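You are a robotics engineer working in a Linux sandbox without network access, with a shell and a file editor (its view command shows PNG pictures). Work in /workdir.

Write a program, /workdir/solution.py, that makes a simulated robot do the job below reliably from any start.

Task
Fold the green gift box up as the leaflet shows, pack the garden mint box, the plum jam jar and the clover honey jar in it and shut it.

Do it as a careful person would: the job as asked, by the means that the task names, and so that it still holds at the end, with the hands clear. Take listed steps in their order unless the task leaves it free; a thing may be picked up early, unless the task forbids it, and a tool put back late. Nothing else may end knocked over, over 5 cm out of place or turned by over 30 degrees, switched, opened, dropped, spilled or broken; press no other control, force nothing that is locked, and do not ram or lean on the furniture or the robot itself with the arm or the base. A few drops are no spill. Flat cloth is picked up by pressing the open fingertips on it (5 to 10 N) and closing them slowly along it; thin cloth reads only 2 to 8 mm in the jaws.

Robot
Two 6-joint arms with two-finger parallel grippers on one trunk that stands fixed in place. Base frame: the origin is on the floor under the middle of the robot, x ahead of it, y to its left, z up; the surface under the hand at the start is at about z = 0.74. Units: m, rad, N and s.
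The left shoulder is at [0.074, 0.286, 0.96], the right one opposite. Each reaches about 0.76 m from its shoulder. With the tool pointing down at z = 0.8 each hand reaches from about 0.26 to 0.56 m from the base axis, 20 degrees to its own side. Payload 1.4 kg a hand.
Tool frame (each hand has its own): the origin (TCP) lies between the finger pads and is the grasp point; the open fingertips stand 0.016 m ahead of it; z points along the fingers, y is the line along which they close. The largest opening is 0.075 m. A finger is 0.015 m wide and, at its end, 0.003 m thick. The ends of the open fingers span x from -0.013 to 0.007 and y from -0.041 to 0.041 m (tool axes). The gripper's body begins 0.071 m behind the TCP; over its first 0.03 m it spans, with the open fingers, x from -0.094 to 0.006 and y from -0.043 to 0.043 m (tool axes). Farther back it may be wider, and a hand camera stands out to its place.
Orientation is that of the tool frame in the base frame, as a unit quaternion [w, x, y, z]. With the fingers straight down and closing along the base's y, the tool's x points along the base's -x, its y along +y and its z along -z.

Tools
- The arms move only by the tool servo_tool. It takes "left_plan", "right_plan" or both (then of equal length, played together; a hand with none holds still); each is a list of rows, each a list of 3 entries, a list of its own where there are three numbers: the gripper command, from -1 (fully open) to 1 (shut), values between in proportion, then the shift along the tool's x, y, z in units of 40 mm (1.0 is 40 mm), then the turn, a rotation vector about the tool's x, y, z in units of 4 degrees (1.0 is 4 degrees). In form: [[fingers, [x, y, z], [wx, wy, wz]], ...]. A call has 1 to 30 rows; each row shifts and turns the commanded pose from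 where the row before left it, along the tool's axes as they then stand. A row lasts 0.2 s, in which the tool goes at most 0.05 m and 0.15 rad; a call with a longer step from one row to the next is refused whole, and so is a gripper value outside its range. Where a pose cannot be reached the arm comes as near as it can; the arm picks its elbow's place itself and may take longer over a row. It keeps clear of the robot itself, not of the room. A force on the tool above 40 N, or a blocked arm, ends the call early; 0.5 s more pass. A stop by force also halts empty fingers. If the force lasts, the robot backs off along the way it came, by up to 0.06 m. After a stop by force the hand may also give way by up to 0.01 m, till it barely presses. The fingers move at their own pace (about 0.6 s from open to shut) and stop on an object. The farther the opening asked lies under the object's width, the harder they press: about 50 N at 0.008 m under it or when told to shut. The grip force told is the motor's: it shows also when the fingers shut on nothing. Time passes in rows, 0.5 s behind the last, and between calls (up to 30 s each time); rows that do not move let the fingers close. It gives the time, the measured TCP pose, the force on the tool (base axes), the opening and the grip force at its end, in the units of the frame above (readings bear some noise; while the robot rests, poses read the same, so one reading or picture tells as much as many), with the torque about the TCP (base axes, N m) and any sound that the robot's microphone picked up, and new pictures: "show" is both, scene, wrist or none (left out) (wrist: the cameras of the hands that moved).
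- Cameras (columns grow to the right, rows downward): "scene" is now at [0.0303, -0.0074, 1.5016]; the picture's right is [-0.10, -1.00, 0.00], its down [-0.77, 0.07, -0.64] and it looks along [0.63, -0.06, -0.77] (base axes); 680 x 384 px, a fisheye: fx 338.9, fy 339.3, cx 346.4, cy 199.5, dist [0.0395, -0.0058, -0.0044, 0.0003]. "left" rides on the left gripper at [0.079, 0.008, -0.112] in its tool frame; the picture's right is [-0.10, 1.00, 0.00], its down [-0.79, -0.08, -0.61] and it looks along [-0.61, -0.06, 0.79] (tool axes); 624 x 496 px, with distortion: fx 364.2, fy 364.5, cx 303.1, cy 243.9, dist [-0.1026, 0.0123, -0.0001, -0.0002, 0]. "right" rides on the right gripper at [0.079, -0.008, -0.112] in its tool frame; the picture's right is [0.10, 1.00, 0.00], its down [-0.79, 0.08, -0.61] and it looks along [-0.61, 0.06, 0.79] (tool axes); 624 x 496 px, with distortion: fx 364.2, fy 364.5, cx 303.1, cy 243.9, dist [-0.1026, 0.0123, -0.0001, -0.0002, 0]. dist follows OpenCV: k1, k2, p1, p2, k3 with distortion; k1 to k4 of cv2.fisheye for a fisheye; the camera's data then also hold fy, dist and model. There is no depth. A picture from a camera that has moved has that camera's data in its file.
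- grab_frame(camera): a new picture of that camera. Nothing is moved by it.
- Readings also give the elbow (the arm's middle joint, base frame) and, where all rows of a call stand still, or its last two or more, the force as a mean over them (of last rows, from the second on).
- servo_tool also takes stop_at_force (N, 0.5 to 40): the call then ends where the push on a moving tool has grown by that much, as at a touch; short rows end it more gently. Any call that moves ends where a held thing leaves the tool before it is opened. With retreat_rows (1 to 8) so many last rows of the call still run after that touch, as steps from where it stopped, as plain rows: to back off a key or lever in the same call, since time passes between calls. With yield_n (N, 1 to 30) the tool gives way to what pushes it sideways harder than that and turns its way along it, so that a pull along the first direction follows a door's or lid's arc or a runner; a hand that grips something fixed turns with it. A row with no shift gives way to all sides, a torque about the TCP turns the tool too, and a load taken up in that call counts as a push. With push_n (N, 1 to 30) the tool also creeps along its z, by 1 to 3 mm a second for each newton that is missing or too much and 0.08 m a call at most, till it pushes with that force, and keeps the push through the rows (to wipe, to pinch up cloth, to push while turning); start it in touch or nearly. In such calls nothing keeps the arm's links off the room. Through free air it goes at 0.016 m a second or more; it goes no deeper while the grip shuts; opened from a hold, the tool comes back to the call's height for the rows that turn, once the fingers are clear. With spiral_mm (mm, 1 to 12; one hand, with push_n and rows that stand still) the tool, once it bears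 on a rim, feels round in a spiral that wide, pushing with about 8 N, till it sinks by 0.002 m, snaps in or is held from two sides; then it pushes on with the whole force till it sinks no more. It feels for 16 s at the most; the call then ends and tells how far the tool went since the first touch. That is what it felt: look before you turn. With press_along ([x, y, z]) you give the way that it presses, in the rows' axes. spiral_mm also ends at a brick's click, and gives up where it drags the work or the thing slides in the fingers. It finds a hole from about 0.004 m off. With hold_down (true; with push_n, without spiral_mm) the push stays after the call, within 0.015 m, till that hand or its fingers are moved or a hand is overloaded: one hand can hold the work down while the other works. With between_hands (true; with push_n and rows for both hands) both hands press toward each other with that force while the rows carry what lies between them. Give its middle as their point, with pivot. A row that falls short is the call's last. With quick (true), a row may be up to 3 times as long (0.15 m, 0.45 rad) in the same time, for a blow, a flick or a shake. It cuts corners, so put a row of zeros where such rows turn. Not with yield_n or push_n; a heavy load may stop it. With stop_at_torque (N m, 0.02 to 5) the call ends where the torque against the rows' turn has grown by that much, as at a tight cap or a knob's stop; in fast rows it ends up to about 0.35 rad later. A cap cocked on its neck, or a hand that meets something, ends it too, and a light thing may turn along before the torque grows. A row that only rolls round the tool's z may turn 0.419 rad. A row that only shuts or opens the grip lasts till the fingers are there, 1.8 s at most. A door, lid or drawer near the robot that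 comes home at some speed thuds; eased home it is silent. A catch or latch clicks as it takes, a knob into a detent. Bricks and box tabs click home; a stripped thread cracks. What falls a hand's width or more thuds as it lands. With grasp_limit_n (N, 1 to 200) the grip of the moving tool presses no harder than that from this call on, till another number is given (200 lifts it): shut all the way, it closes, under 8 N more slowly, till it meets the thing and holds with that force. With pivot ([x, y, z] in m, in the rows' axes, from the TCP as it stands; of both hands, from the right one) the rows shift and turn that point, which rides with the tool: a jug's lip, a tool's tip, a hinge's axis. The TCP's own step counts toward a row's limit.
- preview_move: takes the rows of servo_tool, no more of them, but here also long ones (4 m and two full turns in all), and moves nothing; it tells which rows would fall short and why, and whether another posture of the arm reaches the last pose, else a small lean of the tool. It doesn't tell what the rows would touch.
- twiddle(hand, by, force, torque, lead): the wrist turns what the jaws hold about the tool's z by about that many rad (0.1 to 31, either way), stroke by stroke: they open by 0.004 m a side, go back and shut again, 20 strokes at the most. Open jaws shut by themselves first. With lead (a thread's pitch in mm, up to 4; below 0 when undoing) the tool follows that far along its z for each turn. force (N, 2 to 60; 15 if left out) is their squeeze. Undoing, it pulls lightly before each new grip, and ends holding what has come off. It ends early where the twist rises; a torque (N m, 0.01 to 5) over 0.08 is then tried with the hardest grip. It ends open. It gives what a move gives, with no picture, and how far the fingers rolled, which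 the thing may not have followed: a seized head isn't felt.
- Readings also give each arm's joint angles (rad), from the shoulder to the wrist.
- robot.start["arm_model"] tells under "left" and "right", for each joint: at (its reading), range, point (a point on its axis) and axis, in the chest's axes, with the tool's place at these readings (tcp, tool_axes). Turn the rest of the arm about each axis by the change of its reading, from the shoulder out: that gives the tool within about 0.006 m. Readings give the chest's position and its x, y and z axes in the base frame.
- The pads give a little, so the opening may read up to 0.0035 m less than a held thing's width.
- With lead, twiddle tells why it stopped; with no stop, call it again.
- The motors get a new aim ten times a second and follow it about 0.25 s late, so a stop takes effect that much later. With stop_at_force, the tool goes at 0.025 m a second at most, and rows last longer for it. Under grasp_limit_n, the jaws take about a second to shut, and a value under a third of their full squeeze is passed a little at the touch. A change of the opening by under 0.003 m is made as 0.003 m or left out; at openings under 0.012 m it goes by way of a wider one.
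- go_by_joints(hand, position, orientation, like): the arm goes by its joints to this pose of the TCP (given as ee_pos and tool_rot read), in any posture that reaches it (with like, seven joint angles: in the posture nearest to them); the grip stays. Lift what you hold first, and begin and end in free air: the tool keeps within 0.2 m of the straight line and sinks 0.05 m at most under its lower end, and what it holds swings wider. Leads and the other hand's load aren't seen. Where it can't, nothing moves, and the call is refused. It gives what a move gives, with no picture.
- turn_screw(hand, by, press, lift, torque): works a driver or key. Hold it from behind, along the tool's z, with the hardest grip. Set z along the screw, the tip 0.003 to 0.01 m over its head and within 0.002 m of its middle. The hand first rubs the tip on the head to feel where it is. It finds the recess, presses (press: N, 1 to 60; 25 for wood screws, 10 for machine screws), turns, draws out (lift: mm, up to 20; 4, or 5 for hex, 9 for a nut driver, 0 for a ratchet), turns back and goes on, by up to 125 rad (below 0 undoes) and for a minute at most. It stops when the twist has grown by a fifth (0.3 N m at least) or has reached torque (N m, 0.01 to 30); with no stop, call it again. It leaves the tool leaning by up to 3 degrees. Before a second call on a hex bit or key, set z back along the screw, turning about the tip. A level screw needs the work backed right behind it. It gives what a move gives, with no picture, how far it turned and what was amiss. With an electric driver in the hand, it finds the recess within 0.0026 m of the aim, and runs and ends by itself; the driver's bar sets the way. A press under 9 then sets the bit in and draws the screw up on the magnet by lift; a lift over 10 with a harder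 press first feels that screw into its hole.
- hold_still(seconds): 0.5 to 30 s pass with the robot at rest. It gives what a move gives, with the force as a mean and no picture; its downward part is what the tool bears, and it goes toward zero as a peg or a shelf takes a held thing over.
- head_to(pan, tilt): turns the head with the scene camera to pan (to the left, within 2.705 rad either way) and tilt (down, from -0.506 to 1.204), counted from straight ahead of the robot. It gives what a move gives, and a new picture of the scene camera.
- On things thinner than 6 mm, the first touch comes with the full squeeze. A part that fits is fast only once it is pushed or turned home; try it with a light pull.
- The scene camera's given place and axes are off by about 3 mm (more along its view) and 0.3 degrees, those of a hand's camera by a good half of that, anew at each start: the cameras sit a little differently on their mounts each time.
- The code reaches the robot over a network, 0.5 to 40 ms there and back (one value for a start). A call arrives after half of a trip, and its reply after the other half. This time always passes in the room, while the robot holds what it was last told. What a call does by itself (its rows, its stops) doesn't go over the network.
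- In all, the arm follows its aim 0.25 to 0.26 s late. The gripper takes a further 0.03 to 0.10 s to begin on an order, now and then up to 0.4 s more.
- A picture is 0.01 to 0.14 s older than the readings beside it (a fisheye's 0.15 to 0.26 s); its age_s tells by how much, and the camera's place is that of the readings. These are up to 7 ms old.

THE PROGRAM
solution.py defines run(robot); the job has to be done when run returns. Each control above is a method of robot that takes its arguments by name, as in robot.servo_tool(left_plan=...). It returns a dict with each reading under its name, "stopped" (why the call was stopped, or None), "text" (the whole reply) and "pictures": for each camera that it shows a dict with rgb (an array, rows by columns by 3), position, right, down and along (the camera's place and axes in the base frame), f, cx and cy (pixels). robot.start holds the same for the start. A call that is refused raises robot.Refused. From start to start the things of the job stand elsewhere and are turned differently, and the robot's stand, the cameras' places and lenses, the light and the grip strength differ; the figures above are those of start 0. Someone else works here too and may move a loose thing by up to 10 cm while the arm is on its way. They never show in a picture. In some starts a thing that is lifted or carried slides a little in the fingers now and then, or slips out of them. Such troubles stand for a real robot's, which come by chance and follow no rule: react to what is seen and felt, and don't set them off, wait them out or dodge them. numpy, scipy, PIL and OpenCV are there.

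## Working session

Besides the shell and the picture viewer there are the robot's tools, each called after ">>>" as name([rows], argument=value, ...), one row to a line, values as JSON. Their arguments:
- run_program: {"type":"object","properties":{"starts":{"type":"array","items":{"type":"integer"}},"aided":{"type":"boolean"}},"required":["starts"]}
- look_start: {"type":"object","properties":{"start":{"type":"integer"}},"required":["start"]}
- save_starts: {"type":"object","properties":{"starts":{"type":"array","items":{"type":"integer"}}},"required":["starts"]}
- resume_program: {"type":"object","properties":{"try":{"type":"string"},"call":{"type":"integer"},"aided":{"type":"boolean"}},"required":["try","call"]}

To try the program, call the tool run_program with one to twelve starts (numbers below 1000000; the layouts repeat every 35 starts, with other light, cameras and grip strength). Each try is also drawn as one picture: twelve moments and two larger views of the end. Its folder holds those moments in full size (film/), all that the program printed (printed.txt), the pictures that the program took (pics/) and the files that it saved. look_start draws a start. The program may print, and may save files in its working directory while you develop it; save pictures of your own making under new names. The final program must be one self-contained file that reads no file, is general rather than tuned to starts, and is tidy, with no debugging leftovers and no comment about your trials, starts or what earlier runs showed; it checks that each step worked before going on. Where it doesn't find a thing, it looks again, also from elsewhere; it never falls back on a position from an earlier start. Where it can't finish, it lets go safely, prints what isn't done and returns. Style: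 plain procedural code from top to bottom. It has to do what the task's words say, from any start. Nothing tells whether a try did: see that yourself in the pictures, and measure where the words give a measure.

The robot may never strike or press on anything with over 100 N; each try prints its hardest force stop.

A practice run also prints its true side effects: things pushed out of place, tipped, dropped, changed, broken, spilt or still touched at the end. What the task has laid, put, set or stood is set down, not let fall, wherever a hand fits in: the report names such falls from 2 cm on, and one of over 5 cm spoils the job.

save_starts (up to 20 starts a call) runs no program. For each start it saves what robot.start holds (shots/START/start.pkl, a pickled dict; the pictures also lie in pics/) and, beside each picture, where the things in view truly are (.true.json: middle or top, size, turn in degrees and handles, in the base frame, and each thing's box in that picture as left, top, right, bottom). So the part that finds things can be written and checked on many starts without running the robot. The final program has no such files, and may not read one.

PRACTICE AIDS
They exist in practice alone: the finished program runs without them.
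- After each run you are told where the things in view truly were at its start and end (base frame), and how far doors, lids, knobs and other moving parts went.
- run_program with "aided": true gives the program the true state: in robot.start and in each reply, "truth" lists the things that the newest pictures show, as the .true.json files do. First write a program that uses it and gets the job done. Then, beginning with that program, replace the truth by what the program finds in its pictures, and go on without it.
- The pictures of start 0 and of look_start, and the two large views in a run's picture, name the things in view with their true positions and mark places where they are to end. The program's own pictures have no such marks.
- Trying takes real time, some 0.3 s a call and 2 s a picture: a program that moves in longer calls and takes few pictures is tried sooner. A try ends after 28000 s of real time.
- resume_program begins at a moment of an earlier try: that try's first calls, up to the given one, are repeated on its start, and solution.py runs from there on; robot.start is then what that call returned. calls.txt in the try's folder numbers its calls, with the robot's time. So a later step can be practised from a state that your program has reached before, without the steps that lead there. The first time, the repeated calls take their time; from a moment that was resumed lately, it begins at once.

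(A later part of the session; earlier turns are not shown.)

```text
truly, at the start (base frame, m): green gift box middle [0.419, 0.084, 0.741], turned -104.0 degrees; garden mint box middle [0.363, -0.286, 0.758], turned 115.0 degrees; green gift box inside top [0.423, 0.083, 0.743], turned -104.0 degrees; plum jam jar middle [0.514, -0.216, 0.764], turned 115.0 degrees; clover honey jar middle [0.439, -0.251, 0.764], turned 115.0 degrees; green gift box front wall middle [0.332, 0.106, 0.741], turned to 0.0 degrees (shut 90.0, open 0.0); green gift box right front ear middle [0.303, -0.011, 0.741], turned to -0.0 degrees (shut 90.0, open 0.0); green gift box right outer wall middle [0.387, -0.042, 0.741], turned to -0.0 degrees (shut 90.0, open 0.0); green gift box left front ear middle [0.362, 0.224, 0.741], turned to -0.0 degrees (shut 90.0, open 0.0); green gift box right wall top middle [0.379, -0.076, 0.741], turned to 0.0 degrees (shut 90.0, open 0.0); green gift box right inner wall middle [0.371, -0.109, 0.741], turned to 0.0 degrees (shut 90.0, open 0.0); green gift box left outer wall middle [0.451, 0.21, 0.741], turned to -0.0 degrees (shut 90.0, open 0.0); green gift box back wall middle [0.507, 0.062, 0.741], turned to -0.0 degrees (shut 90.0, open 0.0); green gift box right back ear middle [0.476, -0.055, 0.741], turned to 0.0 degrees (shut 90.0, open 0.0); green gift box left wall top middle [0.459, 0.244, 0.741], turned to 0.0 degrees (shut 90.0, open 0.0); green gift box left inner wall middle [0.468, 0.277, 0.741], turned to 0.0 degrees (shut 90.0, open 0.0)
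truly, at the end (base frame, m): green gift box middle [0.402, 0.167, 0.741], turned -84.0 degrees; garden mint box middle [0.416, 0.129, 0.756], turned -174.0 degrees; clover honey jar middle [0.389, 0.21, 0.762], turned 117.0 degrees; green gift box left wall top middle [0.392, 0.262, 0.805], turned to 87.9 degrees (shut 90.0, open 0.0); green gift box left outer wall middle [0.392, 0.265, 0.773], turned to 89.6 degrees (shut 90.0, open 0.0); green gift box left lid wing middle [0.394, 0.254, 0.779], turned to 89.9 degrees (shut 90.0, open 0.0); preserves tray middle [0.436, -0.266, 0.745], turned 116.0 degrees; green gift box lid middle [0.402, 0.167, 0.802], turned to 91.1 degrees (shut 90.0, open 0.0); green gift box front wall middle [0.343, 0.161, 0.773], turned to 89.2 degrees (shut 90.0, open 0.0); green gift box tuck flap middle [0.346, 0.162, 0.772], turned to 88.5 degrees (shut 90.0, open 0.0); green gift box right wall top middle [0.412, 0.072, 0.805], turned to 85.8 degrees (shut 90.0, open 0.0); green gift box right inner wall middle [0.411, 0.076, 0.774], turned to 93.6 degrees (shut 90.0, open 0.0)
truly, parts that move: green gift box front wall turns from 90 (shut) to 0 (open) degrees: 0 at the start, 0 to 143.8 on the way, 89.2 at the end; green gift box right front ear turns from 90 (shut) to 0 (open) degrees: -0 at the start, -20.2 to 153.6 on the way, 89.5 at the end; green gift box right outer wall turns from 90 (shut) to 0 (open) degrees: -0 at the start, -0.1 to 91.2 on the way, 89.6 at the end; green gift box left front ear turns from 90 (shut) to 0 (open) degrees: -0 at the start, -20.2 to 154.2 on the way, 89.5 at the end; green gift box right wall top turns from 90 (shut) to 0 (open) degrees: 0 at the start, -0.4 to 88.8 on the way, 85.8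 at the end; green gift box right inner wall turns from 90 (shut) to 0 (open) degrees: 0 at the start, 0 to 133.3 on the way, 93.6 at the end; green gift box left outer wall turns from 90 (shut) to 0 (open) degrees: -0 at the start, -0 to 90.5 on the way, 89.6 at the end; green gift box back wall turns from 90 (shut) to 0 (open) degrees: -0 at the start, -0.1 to 91.3 on the way, 91.2 at the end
The box is folded, packed and shut.

start 227: the program ran to its end; ended at 1254 s after 1031 calls; force stops 0; side effects: none; picture: runs/116_start227/film.png
truly, at the start (base frame, m): green gift box middle [0.36, 0.221, 0.741], turned -83.0 degrees; garden mint box middle [0.593, -0.155, 0.758], turned -49.0 degrees; green gift box inside top [0.364, 0.221, 0.743], turned -83.0 degrees; plum jam jar middle [0.466, -0.263, 0.764], turned -50.0 degrees; clover honey jar middle [0.529, -0.209, 0.764], turned -49.0 degrees; green gift box front wall middle [0.27, 0.21, 0.741], turned to 0.0 degrees (shut 90.0, open 0.0); green gift box right front ear middle [0.286, 0.09, 0.741], turned to -0.0 degrees (shut 90.0, open 0.0); green gift box right outer wall middle [0.375, 0.092, 0.741], turned to -0.0 degrees (shut 90.0, open 0.0); green gift box right wall top middle [0.38, 0.057, 0.741], turned to 0.0 degrees (shut 90.0, open 0.0); green gift box right inner wall middle [0.384, 0.023, 0.741], turned to 0.0 degrees (shut 90.0, open 0.0); green gift box right back ear middle [0.463, 0.111, 0.741], turned to 0.0 degrees (shut 90.0, open 0.0); green gift box back wall middle [0.45, 0.232, 0.741], turned to -0.0 degrees (shut 90.0, open 0.0); green gift box left front ear middle [0.257, 0.33, 0.741], turned to -0.0 degrees (shut 90.0, open 0.0); green gift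 box left outer wall middle [0.344, 0.35, 0.741], turned to -0.0 degrees (shut 90.0, open 0.0); green gift box left wall top middle [0.34, 0.384, 0.741], turned to 0.0 degrees (shut 90.0, open 0.0); green gift box left back ear middle [0.434, 0.352, 0.741], turned to 0.0 degrees (shut 90.0, open 0.0)
truly, at the end (base frame, m): green gift box middle [0.404, 0.176, 0.741], turned -92.0 degrees; garden mint box middle [0.415, 0.136, 0.756], turned 177.0 degrees; clover honey jar middle [0.395, 0.215, 0.762], turned -63.0 degrees; green gift box left wall top middle [0.407, 0.271, 0.805], turned to 88.1 degrees (shut 90.0, open 0.0); green gift box left outer wall middle [0.407, 0.274, 0.773], turned to 89.6 degrees (shut 90.0, open 0.0); green gift box left lid wing middle [0.407, 0.259, 0.779], turned to 98.1 degrees (shut 90.0, open 0.0); green gift box lid middle [0.404, 0.176, 0.802], turned to 91.1 degrees (shut 90.0, open 0.0); green gift box front wall middle [0.344, 0.177, 0.773], turned to 89.2 degrees (shut 90.0, open 0.0); preserves tray middle [0.531, -0.208, 0.745], turned -49.0 degrees; green gift box right wall top middle [0.401, 0.081, 0.805], turned to 86.1 degrees (shut 90.0, open 0.0); green gift box right front ear middle [0.368, 0.082, 0.772], turned to 89.5 degrees (shut 90.0, open 0.0); green gift box right inner wall middle [0.401, 0.084, 0.774], turned to 93.3 degrees (shut 90.0, open 0.0); green gift box right outer wall middle [0.401, 0.077, 0.773], turned to 89.6 degrees (shut 90.0, open 0.0)
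truly, parts that move: green gift box front wall turns from 90 (shut) to 0 (open) degrees: 0 at the start, 0 to 147.2 on the way, 89.2 at the end; green gift box right front ear turns from 90 (shut) to 0 (open) degrees: -0 at the start, -28.3 to 156.9 on the way, 89.5 at the end; green gift box right outer wall turns from 90 (shut) to 0 (open) degrees: -0 at the start, -0 to 90.4 on the way, 89.6 at the end; green gift box right wall top turns from 90 (shut) to 0 (open) degrees: 0 at the start, -1.4 to 89.7 on the way, 86.1 at the end; green gift box right inner wall turns from 90 (shut) to 0 (open) degrees: 0 at the start, 0 to 139.2 on the way, 93.3 at the end; green gift box right back ear turns from 90 (shut) to 0 (open) degrees: 0 at the start, 0 to 149 on the way, 89.5 at the end; green gift box back wall turns from 90 (shut) to 0 (open) degrees: -0 at the start, -0.6 to 91.2 on the way, 91.2 at the end; green gift box left front ear turns from 90 (shut) to 0 (open) degrees: -0 at the start, -28.3 to 154.3 on the way, 89.5 at the end
The box is folded, packed and shut.

start 228: the program ran to its end; ended at 1347 s after 1126 calls; force stops 1, the hardest at 40 N; side effects: none; picture: runs/116_start228/film.png
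truly, at the start (base frame, m): green gift box middle [0.382, 0.179, 0.741], turned -50.0 degrees; garden mint box middle [0.364, -0.166, 0.758], turned 68.0 degrees; green gift box inside top [0.385, 0.182, 0.743], turned -50.0 degrees; plum jam jar middle [0.517, -0.229, 0.764], turned 68.0 degrees; clover honey jar middle [0.441, -0.197, 0.764], turned 68.0 degrees; preserves tray middle [0.439, -0.197, 0.745], turned 68.0 degrees; green gift box front wall middle [0.313, 0.121, 0.741], turned to 0.0 degrees (shut 90.0, open 0.0); green gift box left front ear middle [0.235, 0.214, 0.741], turned to -0.0 degrees (shut 90.0, open 0.0); green gift box left outer wall middle [0.298, 0.279, 0.741], turned to -0.0 degrees (shut 90.0, open 0.0); green gift box right front ear middle [0.392, 0.029, 0.741], turned to -0.0 degrees (shut 90.0, open 0.0); green gift box left wall top middle [0.275, 0.305, 0.741], turned to -0.0 degrees (shut 90.0, open 0.0); green gift box right outer wall middle [0.466, 0.08, 0.741], turned to -0.0 degrees (shut 90.0, open 0.0); green gift box back wall middle [0.451, 0.238, 0.741], turned to -0.0 degrees (shut 90.0, open 0.0); green gift box left inner wall middle [0.253, 0.331, 0.741], turned to 0.0 degrees (shut 90.0, open 0.0); green gift box left back ear middle [0.371, 0.33, 0.741], turned to 0.0 degrees (shut 90.0, open 0.0); green gift box right wall top middle [0.488, 0.054, 0.741], turned to 0.0 degrees (shut 90.0, open 0.0)
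truly, at the end (base frame, m): green gift box middle [0.407, 0.169, 0.741], turned -87.0 degrees; garden mint box middle [0.416, 0.129, 0.756], turned 4.0 degrees; clover honey jar middle [0.392, 0.206, 0.762], turned 64.0 degrees; green gift box left wall top middle [0.402, 0.264, 0.805], turned to 87.5 degrees (shut 90.0, open 0.0); green gift box left outer wall middle [0.402, 0.268, 0.773], turned to 89.6 degrees (shut 90.0, open 0.0); green gift box left lid wing middle [0.403, 0.256, 0.779], turned to 89.1 degrees (shut 90.0, open 0.0); green gift box left inner wall middle [0.402, 0.26, 0.774], turned to 91.8 degrees (shut 90.0, open 0.0); green gift box lid middle [0.408, 0.169, 0.802], turned to 91.1 degrees (shut 90.0, open 0.0); green gift box front wall middle [0.348, 0.166, 0.773], turned to 89.2 degrees (shut 90.0, open 0.0); green gift box tuck flap middle [0.351, 0.166, 0.772], turned to 88.5 degrees (shut 90.0, open 0.0); preserves tray middle [0.442, -0.2, 0.745], turned 68.0 degrees; green gift box right wall top middle [0.413, 0.074, 0.805], turned to 85.9 degrees (shut 90.0, open 0.0)
truly, parts that move: green gift box front wall turns from 90 (shut) to 0 (open) degrees: 0 at the start, 0 to 145.1 on the way, 89.2 at the end; green gift box left front ear turns from 90 (shut) to 0 (open) degrees: -0 at the start, -24.4 to 157.8 on the way, 89.5 at the end; green gift box left outer wall turns from 90 (shut) to 0 (open) degrees: -0 at the start, -0.1 to 90.5 on the way, 89.6 at the end; green gift box right front ear turns from 90 (shut) to 0 (open) degrees: -0 at the start, -24.4 to 156.7 on the way, 89.5 at the end; green gift box left wall top turns from 90 (shut) to 0 (open) degrees: -0 at the start, -1 to 90.1 on the way, 87.5 at the end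; green gift box right outer wall turns from 90 (shut) to 0 (open) degrees: -0 at the start, -0 to 90.4 on the way, 89.6 at the end; green gift box back wall turns from 90 (shut) to 0 (open) degrees: -0 at the start, -0.2 to 91.2 on the way, 91.2 at the end; green gift box left inner wall turns from 90 (shut) to 0 (open) degrees: 0 at the start, 0 to 137.6 on the way, 91.8 at the end
Trying again, as a move was cut short
The box is folded, packed and shut.

start 239: the program ran to its end; ended at 1095 s after 881 calls; force stops 1, the hardest at 40 N; side effects: none; picture: runs/116_start239/film.png
truly, at the start (base frame, m): green gift box middle [0.492, 0.094, 0.741], turned -66.0 degrees; garden mint box middle [0.549, -0.234, 0.758], turned -75.0 degrees; green gift box inside top [0.496, 0.096, 0.743], turned -66.0 degrees; plum jam jar middle [0.388, -0.277, 0.764], turned -75.0 degrees; clover honey jar middle [0.469, -0.255, 0.764], turned -75.0 degrees; preserves tray middle [0.47, -0.255, 0.745], turned -75.0 degrees; green gift box front wall middle [0.409, 0.058, 0.741], turned to 0.0 degrees (shut 90.0, open 0.0); green gift box left front ear middle [0.362, 0.17, 0.741], turned to -0.0 degrees (shut 90.0, open 0.0); green gift box right front ear middle [0.459, -0.052, 0.741], turned to -0.0 degrees (shut 90.0, open 0.0); green gift box left outer wall middle [0.44, 0.213, 0.741], turned to -0.0 degrees (shut 90.0, open 0.0); green gift box right inner wall middle [0.572, -0.088, 0.741], turned to 0.0 degrees (shut 90.0, open 0.0); green gift box left wall top middle [0.426, 0.245, 0.741], turned to 0.0 degrees (shut 90.0, open 0.0); green gift box right wall top middle [0.558, -0.057, 0.741], turned to 0.0 degrees (shut 90.0, open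 0.0); green gift box left inner wall middle [0.413, 0.277, 0.741], turned to 0.0 degrees (shut 90.0, open 0.0); green gift box right outer wall middle [0.544, -0.025, 0.741], turned to -0.0 degrees (shut 90.0, open 0.0); green gift box back wall middle [0.575, 0.131, 0.741], turned to -0.0 degrees (shut 90.0, open 0.0)
truly, at the end (base frame, m): green gift box middle [0.387, 0.113, 0.741], turned -82.0 degrees; garden mint box middle [0.552, -0.253, 0.758], turned -74.0 degrees; green gift box inside top [0.391, 0.113, 0.743], turned -82.0 degrees; plum jam jar middle [0.392, -0.298, 0.764], turned -74.0 degrees; clover honey jar middle [0.502, -0.282, 0.764], turned -74.0 degrees; preserves tray middle [0.474, -0.275, 0.745], turned -74.0 degrees; green gift box right lid wing middle [0.464, 0.012, 0.863], turned to -0.8 degrees (shut 90.0, open 0.0); green gift box left lid wing middle [0.434, 0.231, 0.863], turned to -3.3 degrees (shut 90.0, open 0.0); green gift box right wall top middle [0.401, 0.018, 0.805], turned to 89.3 degrees (shut 90.0, open 0.0); green gift box right inner wall middle [0.4, 0.022, 0.774], turned to 90.0 degrees (shut 90.0, open 0.0); green gift box left wall top middle [0.374, 0.207, 0.805], turned to 89.1 degrees (shut 90.0, open 0.0); green gift box left outer wall middle [0.373, 0.21, 0.773], turned to 89.6 degrees (shut 90.0, open 0.0); green gift box left front ear middle [0.341, 0.202, 0.772], turned to 89.5 degrees (shut 90.0, open 0.0); green gift box left inner wall middle [0.374, 0.203, 0.774], turned to 90.2 degrees (shut 90.0, open 0.0); green gift box tuck flap middle [0.45, 0.122, 0.947], turned to -0.2 degrees (shut 90.0, open 0.0); green gift box left back ear middle [0.407, 0.212, 0.772], turned to 89.5 degrees (shut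 90.0, open 0.0)
truly, parts that move: green gift box front wall turns from 90 (shut) to 0 (open) degrees: 0 at the start, 0 to 147.1 on the way, 89.2 at the end; green gift box left front ear turns from 90 (shut) to 0 (open) degrees: -0 at the start, -28 to 156.3 on the way, 89.5 at the end; green gift box right front ear turns from 90 (shut) to 0 (open) degrees: -0 at the start, -28 to 153.8 on the way, 89.5 at the end; green gift box left outer wall turns from 90 (shut) to 0 (open) degrees: -0 at the start, -0.2 to 90.5 on the way, 89.6 at the end; green gift box right inner wall turns from 90 (shut) to 0 (open) degrees: 0 at the start, -0.1 to 138.6 on the way, 90 at the end; green gift box left wall top turns from 90 (shut) to 0 (open) degrees: 0 at the start, -1.4 to 89.9 on the way, 89.1 at the end; green gift box right wall top turns from 90 (shut) to 0 (open) degrees: 0 at the start, -0.6 to 90.8 on the way, 89.3 at the end; green gift box left inner wall turns from 90 (shut) to 0 (open) degrees: 0 at the start, 0 to 139.2 on the way, 90.2 at the end
Trying again, as a move was cut short
Trying again, as something is in the way at the clover honey jar
Trying again, as something is in the way at the clover honey jar
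Stopped, as something is in the way at the clover honey jar. Not done: packing the gifts, folding the wings, shutting the lid, tidying up.
```

```bash
cd /workdir && cat runs/116_start239/printed.txt | tail -20; tail -75 runs/116_start239/calls.txt | cut -c1-220; ls runs/116_start239/pics | tail -40
```

```text
Trying again, as a move was cut short
Trying again, as something is in the way at the clover honey jar
Trying again, as something is in the way at the clover honey jar
Stopped, as something is in the way at the clover honey jar. Not done: packing the gifts, folding the wings, shutting the lid, tidying up.
807 1019.7 s grab_frame
808 1019.7 s preview_move
809 1023.0 s servo_tool
810 1024.2 s head_to
811 1025.2 s hold_still
812 1025.2 s grab_frame
813 1026.3 s head_to
814 1029.5 s servo_tool
815 1029.5 s grab_frame
816 1029.7 s grab_frame
817 1029.8 s preview_move
818 1032.1 s servo_tool
819 1033.2 s head_to
820 1034.2 s hold_still
821 1034.2 s grab_frame
822 1035.4 s head_to
823 1037.7 s servo_tool
824 1037.7 s grab_frame
825 1039.0 s servo_tool
826 1040.2 s servo_tool
827 1041.1 s servo_tool
828 1042.0 s servo_tool
829 1042.9 s servo_tool
830 1042.9 s grab_frame
831 1044.7 s servo_tool
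832 1044.7 s preview_move
833 1045.6 s servo_tool
834 1046.9 s servo_tool
835 1048.4 s servo_tool
836 1049.7 s servo_tool
837 1050.8 s servo_tool
838 1052.4 s servo_tool
839 1056.9 s servo_tool
840 1056.9 s grab_frame
841 1056.9 s grab_frame
842 1057.0 s grab_frame
843 1057.0 s preview_move
844 1060.4 s servo_tool
845 1061.5 s head_to
846 1062.5 s hold_still
847 1062.5 s grab_frame
848 1063.7 s head_to
849 1066.8 s servo_tool
850 1066.8 s grab_frame
851 1066.9 s grab_frame
852 1067.0 s preview_move
853 1069.4 s servo_tool
854 1070.6 s head_to
855 1071.6 s hold_still
856 1071.6 s grab_frame
857 1072.7 s head_to
858 1075.1 s servo_tool
859 1075.1 s grab_frame
860 1076.5 s servo_tool
861 1077.6 s servo_tool
862 1078.5 s servo_tool
863 1079.4 s servo_tool
864 1080.3 s servo_tool
865 1080.3 s grab_frame
866 1082.1 s servo_tool
867 1082.1 s preview_move
868 1083.2 s servo_tool
869 1083.2 s preview_move
870 1084.5 s servo_tool
871 1084.5 s preview_move
872 1085.8 s servo_tool
873 1085.8 s preview_move
874 1087.0 s servo_tool
875 1087.0 s preview_move
876 1087.9 s servo_tool
877 1089.2 s servo_tool
878 1090.7 s servo_tool
879 1092.0 s servo_tool
880 1093.1 s servo_tool
881 1094.7 s servo_tool
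849_right.json
849_right.png
850_scene.json
850_scene.png
853_scene.json
853_scene.png
855_scene.json
855_scene.png
856_scene.json
856_scene.png
858_right.json
858_right.png
864_right.json
864_right.png
874_scene.json
874_scene.png
875_right.json
875_right.png
876_scene.json
876_scene.png
879_scene.json
879_scene.png
881_scene.json
881_scene.png
882_scene.json
882_scene.png
884_right.json
884_right.png
885_scene.json
885_scene.png
888_scene.json
888_scene.png
890_scene.json
890_scene.png
891_scene.json
891_scene.png
893_right.json
893_right.png
899_right.json
899_right.png
```

```bash
cd /workdir/dev && cat items.py
```

```text
# ---------------------------------------------------------------- finding the gifts
def ramp(values, low, high):
    return np.clip((values - low) / (high - low), 0, 1)
def lid_pattern(x, y):
    """a disc that stands out on each of four sides"""
    r = np.hypot(x, y)
    lid = (share(r < 21) + share((r > 15) & (r < 21))) / 2
    return [lid - share((r > 23) & (r < 31) & (x * cos(a) + y * sin(a) > 0.6 * r)) for a in range(0, 360, 90)]
def mint_pattern(x, y):
    """a leaf on one half of the top, and the other half brighter and white"""
    leaf, top = np.hypot(x - 18, y + 2.5), (np.abs(x) < 35) & (np.abs(y) < 22.5)
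    white, around = top & (x < 0), (np.abs(x + 17.5) < 23) & (np.abs(y) < 28)
    return [share(leaf < 9) - share(top & (leaf > 14) & (leaf < 26)), share(white) - (share(around & ~white) + share(top & ~white)) / 2, share(white)]
def mint_looks(green, yellow, light):
    leaf = ramp(2 * green + yellow, 0.1, 0.6) * ramp(green, 0.15, 0.28) * ramp(light, 0.42, 0.32)
    return [2 * leaf, 5 * np.clip(light, 0.05, 0.6), (yellow < -0.05) * (np.abs(green - 0.2) < 0.15)]
def plum_looks(green, yellow, light):
    return [ramp(-green - yellow, 0.15, 0.65) * (green < -0.05)] * 4
def honey_looks(green, yellow, light):
    """gold, whether it shines or is dull"""
    bright = ramp(light + yellow - green, -0.22, 0.4) * ramp(green, -0.1, -0.03)
    dull = ramp(yellow, 0.2, 0.45) * ramp(green, -0.22, -0.14)
    return [np.maximum(bright, dull)] * 4
# name: height at which it is sought (mm), its looks from how much greener, yellower and lighter than the table a place
# is, pattern, turns, least score
LOOKS = {'garden mint box': (26, mint_looks, mint_pattern, range(0, 360, 8), 0.5),
         'plum jam jar': (34, plum_looks, lid_pattern, [0], 0.3),
         'clover honey jar': (34, honey_looks, lid_pattern, [0], 0.17)}
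def find_item(name, view, near=vec(0.45, -0.18), span=0.3, packed=False):
    """gives the place of the item's foot and its turn, or None"""
    height, looks, pattern, turns, least = LOOKS[name]
    colours, known = from_above(view, vec(0.55, S['side'] + 0.41, TABLE), 50, 0.008)
    if not (known & wooden(*colours)).any():
        return None
    wood = np.percentile(colours[:, known & wooden(*colours)], 40, 1)
    centre = vec(*near[:2], TABLE + 0.004 + height / 1000)
    for cell in (0.003, 0.001):
        cells = int((span + 0.045) / cell)
        colours, known = from_above(view, centre, cells, cell)
        red, green, blue = colours - wood[:, None, None]
        card = cv2.dilate(cv2.erode(np.uint8(green - red > 0.4), np.ones([int(0.024 / cell)] * 2)), np.ones([int(0.03 / cell)] * 2))
        known &= (np.maximum(red, green) > -0.7) & (green - red < 0.55) & (card == 0)
        known &= (np.abs(local(level_grid(centre, cells, cell))[..., :2]) < [104, 66]).all(2) == packed
        maps = [image * known for image in looks(green - red, green - blue, green)]
        centre, yaw, score = best_match(maps, pattern, 54, centre, cell, turns, int(0.045 / cell))
        span, turns = 0.006, np.arange(yaw - 8, yaw + 9, 2) if len(turns) > 1 else turns
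    S['score'] = score #DEV
    return (centre - UP * height / 1000, yaw) if score > max(least, 0.35 * packed) else None

# ---------------------------------------------------------------- packing the gifts
# name: place in the box, leans of the hand that the box allows, fingertips above the foot and beyond the middle, nudge
# toward the back wall (mm), squeeze (N)
GRASPS = {'garden mint box': ((36, 7), (36, 24), 13, 6, 0, 14),
          'plum jam jar': ((-17, 22), (50,), 24, 7, 18, 30),
          'clover honey jar': ((-44, -12), (32,), 22, 5, 0, 30)}
def azimuths_at(p):
    """the ways that the right hand's camera may face at this place, the easiest first"""
    return np.degrees(np.arctan2(*(shoulder('right') - p)[1::-1])) + np.array(sorted(range(-120, 121, 15), key=abs))
def clear_of_box(p, R):
    """whether the hand in this pose stays beside the box and the lid's right wing"""
    hull = local(p + HULL @ R.T)[:, :2]
    return (np.abs(hull) > [125, 90]).any(1).all() and (np.abs(hull - [115, 55]) > 40).any(1).all()
def clearance(name, p, azimuth, lean, width):
    """how far (mm) the open fingers at this item stay from the nearest other gift, and which that is"""
    gaps = [(5, None)]
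    for rest in S['nearby'].keys() - {name}:
        (foot, yaw), mint = S['nearby'][rest], rest == 'garden mint box'
        thick = 3 + 0.35 * max(0, (26 if mint else 38) - (p[2] - foot[2]) * 1000) / cos(lean)
        for along in (-0.018, 0, 0.018) if mint else (0,):
            u, v, _ = (foot + vec(cos(yaw), sin(yaw), 0) * along - p) @ turn(UP, azimuth) * 1000
            ahead, beside = max(abs(u + 5) - 35, 0), max(width / 2 - abs(v), abs(v) - width / 2 - thick, 0)
            gaps.append((np.hypot(ahead, beside) - 22, rest))
    return min(gaps, key=lambda gap: gap[0])
def grasp_for(name, foot, yaw):
    """for taking the item: the fingertips' place, the hand's azimuth, lean and opening, and how far beyond the middle it grips"""
    (_, y), leans, up, farthest, _, _ = GRASPS[name]
    choices = []
    for lean in (*leans, 12, 0, -12, -24):
        clear_of_lid = 50 - 92 * cos(lean) + 66 * sin(lean)
        beyond = min(farthest, clear_of_lid - y) if lean in leans else 0
        for azimuth in (yaw, yaw + 180) if name == 'garden mint box' else azimuths_at(foot):
            p, R = foot + vec(-cos(azimuth) * beyond, -sin(azimuth) * beyond, up) / 1000, hand(azimuth, azimuth, lean)
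            reach = ease('right', [(p, R), (p + UP * 0.075, R)])
            for width in (70, 60, 52) if clear_of_box(p, R) else ():
                room = max(-8, clearance(name, p, azimuth, lean, width)[0])
                merit = min(reach, 5 * reach) + 0.04 * (lean in leans) + 0.015 * room + 0.003 * width
                choices.append((merit, p, azimuth, lean, width, beyond))
    check(choices, 'the %s stands too near the box' % name)
    return max(choices, key=lambda choice: choice[0])[1:]
def in_the_way(name):
    """the gift that hinders taking this one and is itself easier to take, if any"""
    room, rest = clearance(name, *grasp_for(name, *S['nearby'][name])[:4])
    return rest if room < 0 and clearance(rest, *grasp_for(rest, *S['nearby'][rest])[:4])[0] > room else None
def look_closely(name, foot, yaw, swings):
    """the right hand's camera looks for the item around that place, facing as for the grasp but for one of these swings, if it can"""
    azimuth = grasp_for(name, foot, yaw)[1]
    for some in (swings, (20, -20, 40, -40, 60, -60, 90, -90, 180)):
        turns = [hand(azimuth + swing, azimuth + swing, lean) for swing in some for lean in (10, 20, 30, 40, 50, 0, -12)]
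        keys = easiest('right', [[(foot + UP * 0.034 - R[:, 2] * 0.09 + UP * 0.03 * abs(R[2, 0]), R, 75, NONE)] for R in turns])
        if ease('right', keys) > 0:
            break
    travel('right', keys[0])
    return find_item(name, snap('right'), foot, 0.1)
def scan_tray(name, tray, swings):
    """the right hand's camera looks for the item along the tray"""
    for along in (0, 0.09, -0.09) if tray else ():
        found = look_closely(name, tray[0] + turn(UP, tray[1]) @ [0, along, 0], tray[1], swings)
        if found:
            return found
def make_room(foot):
    """brings the box to the place for packing, or to the left of it if the item stands too near that place to be taken"""
    beside = (foot[:2] - PACK_PLACE[:2]) @ rz(PACK_PLACE[2])[:2, 0]
    bring_box(PACK_PLACE if beside > 0.195 else LID_PLACE + [0, 0.05, 0], park)
def seek(name):
    """finds the item outside the box from the head, also turned aside, and then from near by; notes it and its neighbours"""
    for pan, swings in ((-0.1, [0]), (-0.7, [30, -30]), (0.3, [-45, 45])):
        park('right')
        read(S['robot'].head_to(pan=pan, tilt=1.0))
        wait(0.5)
        view = snap('scene')
        S.update(overview=view, nearby={})
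        read(S['robot'].head_to(pan=0.1, tilt=1.0))
        found = find_item(name, view) or scan_tray(name, find_tray(view), swings)
        if not found:
            continue
        places = {rest: find_item(rest, view, found[0], 0.09) for rest in GRASPS if rest not in S['packed'] | {name}}
        S['nearby'] = {rest: place for rest, place in places.items() if place}
        make_room(found[0])
        for _ in range(3):
            before, found = found, found and look_closely(name, *found, swings)
            if found and np.linalg.norm(found[0] - before[0]) < 0.017:
                S['nearby'][name] = (found[0] + before[0]) / 2, found[1]
                return True
    return False
def way_to(p, R):
    """key poses that take the held item there, as the joints would turn but no lower than it ends"""
    poses = [true_pose('right', q) for q in np.linspace(S['right']['target'], target('right', p, R), 7)[1:]]
    return [(np.maximum(tcp + axes @ TIP, [-1, -1, p[2]]), axes, 0, NONE) for tcp, axes in poses]
def free_spot(height, lean):
    """a pose over the bare table at which the hand can set its item down and take it up again leaning more"""
    centre = vec(0.4, -0.2, TABLE)
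    bare = wooden(*from_above(S['overview'], centre, 60, 0.004)[0])
    room = cv2.distanceTransform(np.uint8(bare), cv2.DIST_L2, 3) * 0.004
    inner = np.s_[30:103:3, 14:87:4]
    spots = level_grid(centre, 60, 0.004)[inner][room[inner] > 0.058]
    choices = [[(p + UP * (height + lift), hand(azimuth, azimuth, degrees)) for lift, degrees in ((0, lean), (0.08, lean), (0, 30))]
               for p in sorted(spots, key=lambda p: np.linalg.norm(p - centre)) for azimuth in azimuths_at(p)[::2]]
    choices = [keys for keys in choices if all(clear_of_box(*key) for key in keys)]
    check(any(ease('right', keys) > 0 for keys in choices), 'there is no free spot on the table')
    return easiest('right', choices)[0]
def set_down(p, R, nudge=NONE):
    """lowers the held item till it stands; tells whether the fingertips came down to that place"""
    h = 'right'
    move(h, [(p + UP * 0.047, R, 0, NONE)], speed=90)
    settle(h)
    move(h, [(p + UP * 0.014, R, 0, NONE), (p + UP * 0.011 + nudge, R, 0, NONE), (p + nudge, R, 0, -3 * UP)], speed=40, rest=2)
    if S[h]['force'][2] < 3:
        bear(h, 6)
    return tip(h)[0][2] - p[2] < 0.017
def release_item():
    h = 'right'
    p, R = ease_off(h)
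    move(h, [(p, R, S[h]['width'] + 9, NONE)], rest=2, grasp_limit_n=200)
    move(h, [(p + UP * height - R[:, 2] * [back, back, 0], R, None, NONE) for height, back in ((0.028, 0.008), (0.088, 0.025))])
def move_item(name, aside):
    """stands the item in the box, or else on a free spot, as when the hand had to take it otherwise than the box allows; tells whether it is in the box"""
    h, ((x, y), leans, _, _, nudge, squeeze) = 'right', GRASPS[name]
    foot, yaw = S['nearby'][name]
    p, azimuth, lean, width, beyond = grasp_for(name, foot, yaw)
    R, into_box = hand(azimuth, azimuth, lean), lean in leans and not aside
    travel(h, (p + UP * 0.075, R, 70, NONE))
    move(h, [(p + UP * 0.04, R, width, NONE)])
    settle(h)
    seen = find_item(name, snap(h), foot, 0.06)
    if seen and np.linalg.norm(seen[0] - foot) > 0.015 and np.linalg.norm(S.get('doubted', NONE) - foot) > 0.01:
        S['doubted'] = foot
        move(h, [(p + UP * 0.09, R, 70, NONE)])
        return False
    move(h, [(p, R, width, NONE)], speed=50)
    check(tip(h)[0][2] - p[2] < 0.01, 'something is in the way at the %s' % name)
    settle(h, 4, 2)
    move(h, [(p, R, 0, NONE)], rest=5, grasp_limit_n=squeeze)
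    check(35 < S[h]['width'] < 53, 'the %s is not in the hand' % name)
    p, y = tip(h)[0], y + beyond
    def over(x, y, height):
        return pose((x, y, (p[2] - foot[2]) * 1000 + 2 + height), hand(-90, -90, lean), 0)
    def bring(*keys):
        move(h, keys, speed=110)
        check(S[h]['width'] > 30, 'the %s has slipped out' % name)
    try:
        bring((p + UP * 0.055, R, 0, NONE))
        if into_box:
            bring(over(155, -15, 85), over(x, y - 4, 85))
            look()
            bring(over(x, y - 4, 85))
            stands = any(set_down(*over(x, y + shift, 0)[:2], world((0, nudge, 0)) - world(NONE)) for shift in (0, -7, 7))
        else:
            spot, turned = free_spot(p[2] - foot[2], lean)
            bring(*way_to(spot + UP * 0.065, turned))
            stands = set_down(spot, turned)
        check(stands, 'the %s finds no room' % name)
    except RuntimeError:
        if S[h]['width'] > 30:
            here, turned = ease_off(h)
            move(h, [(vec(*here[:2], p[2] + 0.09), turned, 0, NONE), (p + UP * 0.09, R, 0, NONE)])
            set_down(p, R)
            release_item()
        raise
    release_item()
    if into_box:
        move(h, [over(170, -20, 90)[:2] + (None, NONE)])
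    return into_box
def pack(name):
    """seeks the item and stands it in the box, first moving a neighbour that is in the way"""
    set_in = False
    for _ in range(6):
        look()
        if set_in or not seek(name):
            break
        look()
        neighbour = in_the_way(name)
        if not neighbour:
            set_in = move_item(name, aside=KNOWN[1] > PACK_PLACE[1] + 0.06)
        elif seek(neighbour):
            move_item(neighbour, aside=True)
    park('right')
    view = look()[0]
    check(find_item(name, view, world(NONE), 0.075, packed=True) or set_in and not find_item(name, view), 'the %s is not in the box' % name)
    S['packed'].add(name)
def pack_all():
    park('left')
    for name in GRASPS:
        persist(pack, name, hands=['right'])
    stand_by('left')
```

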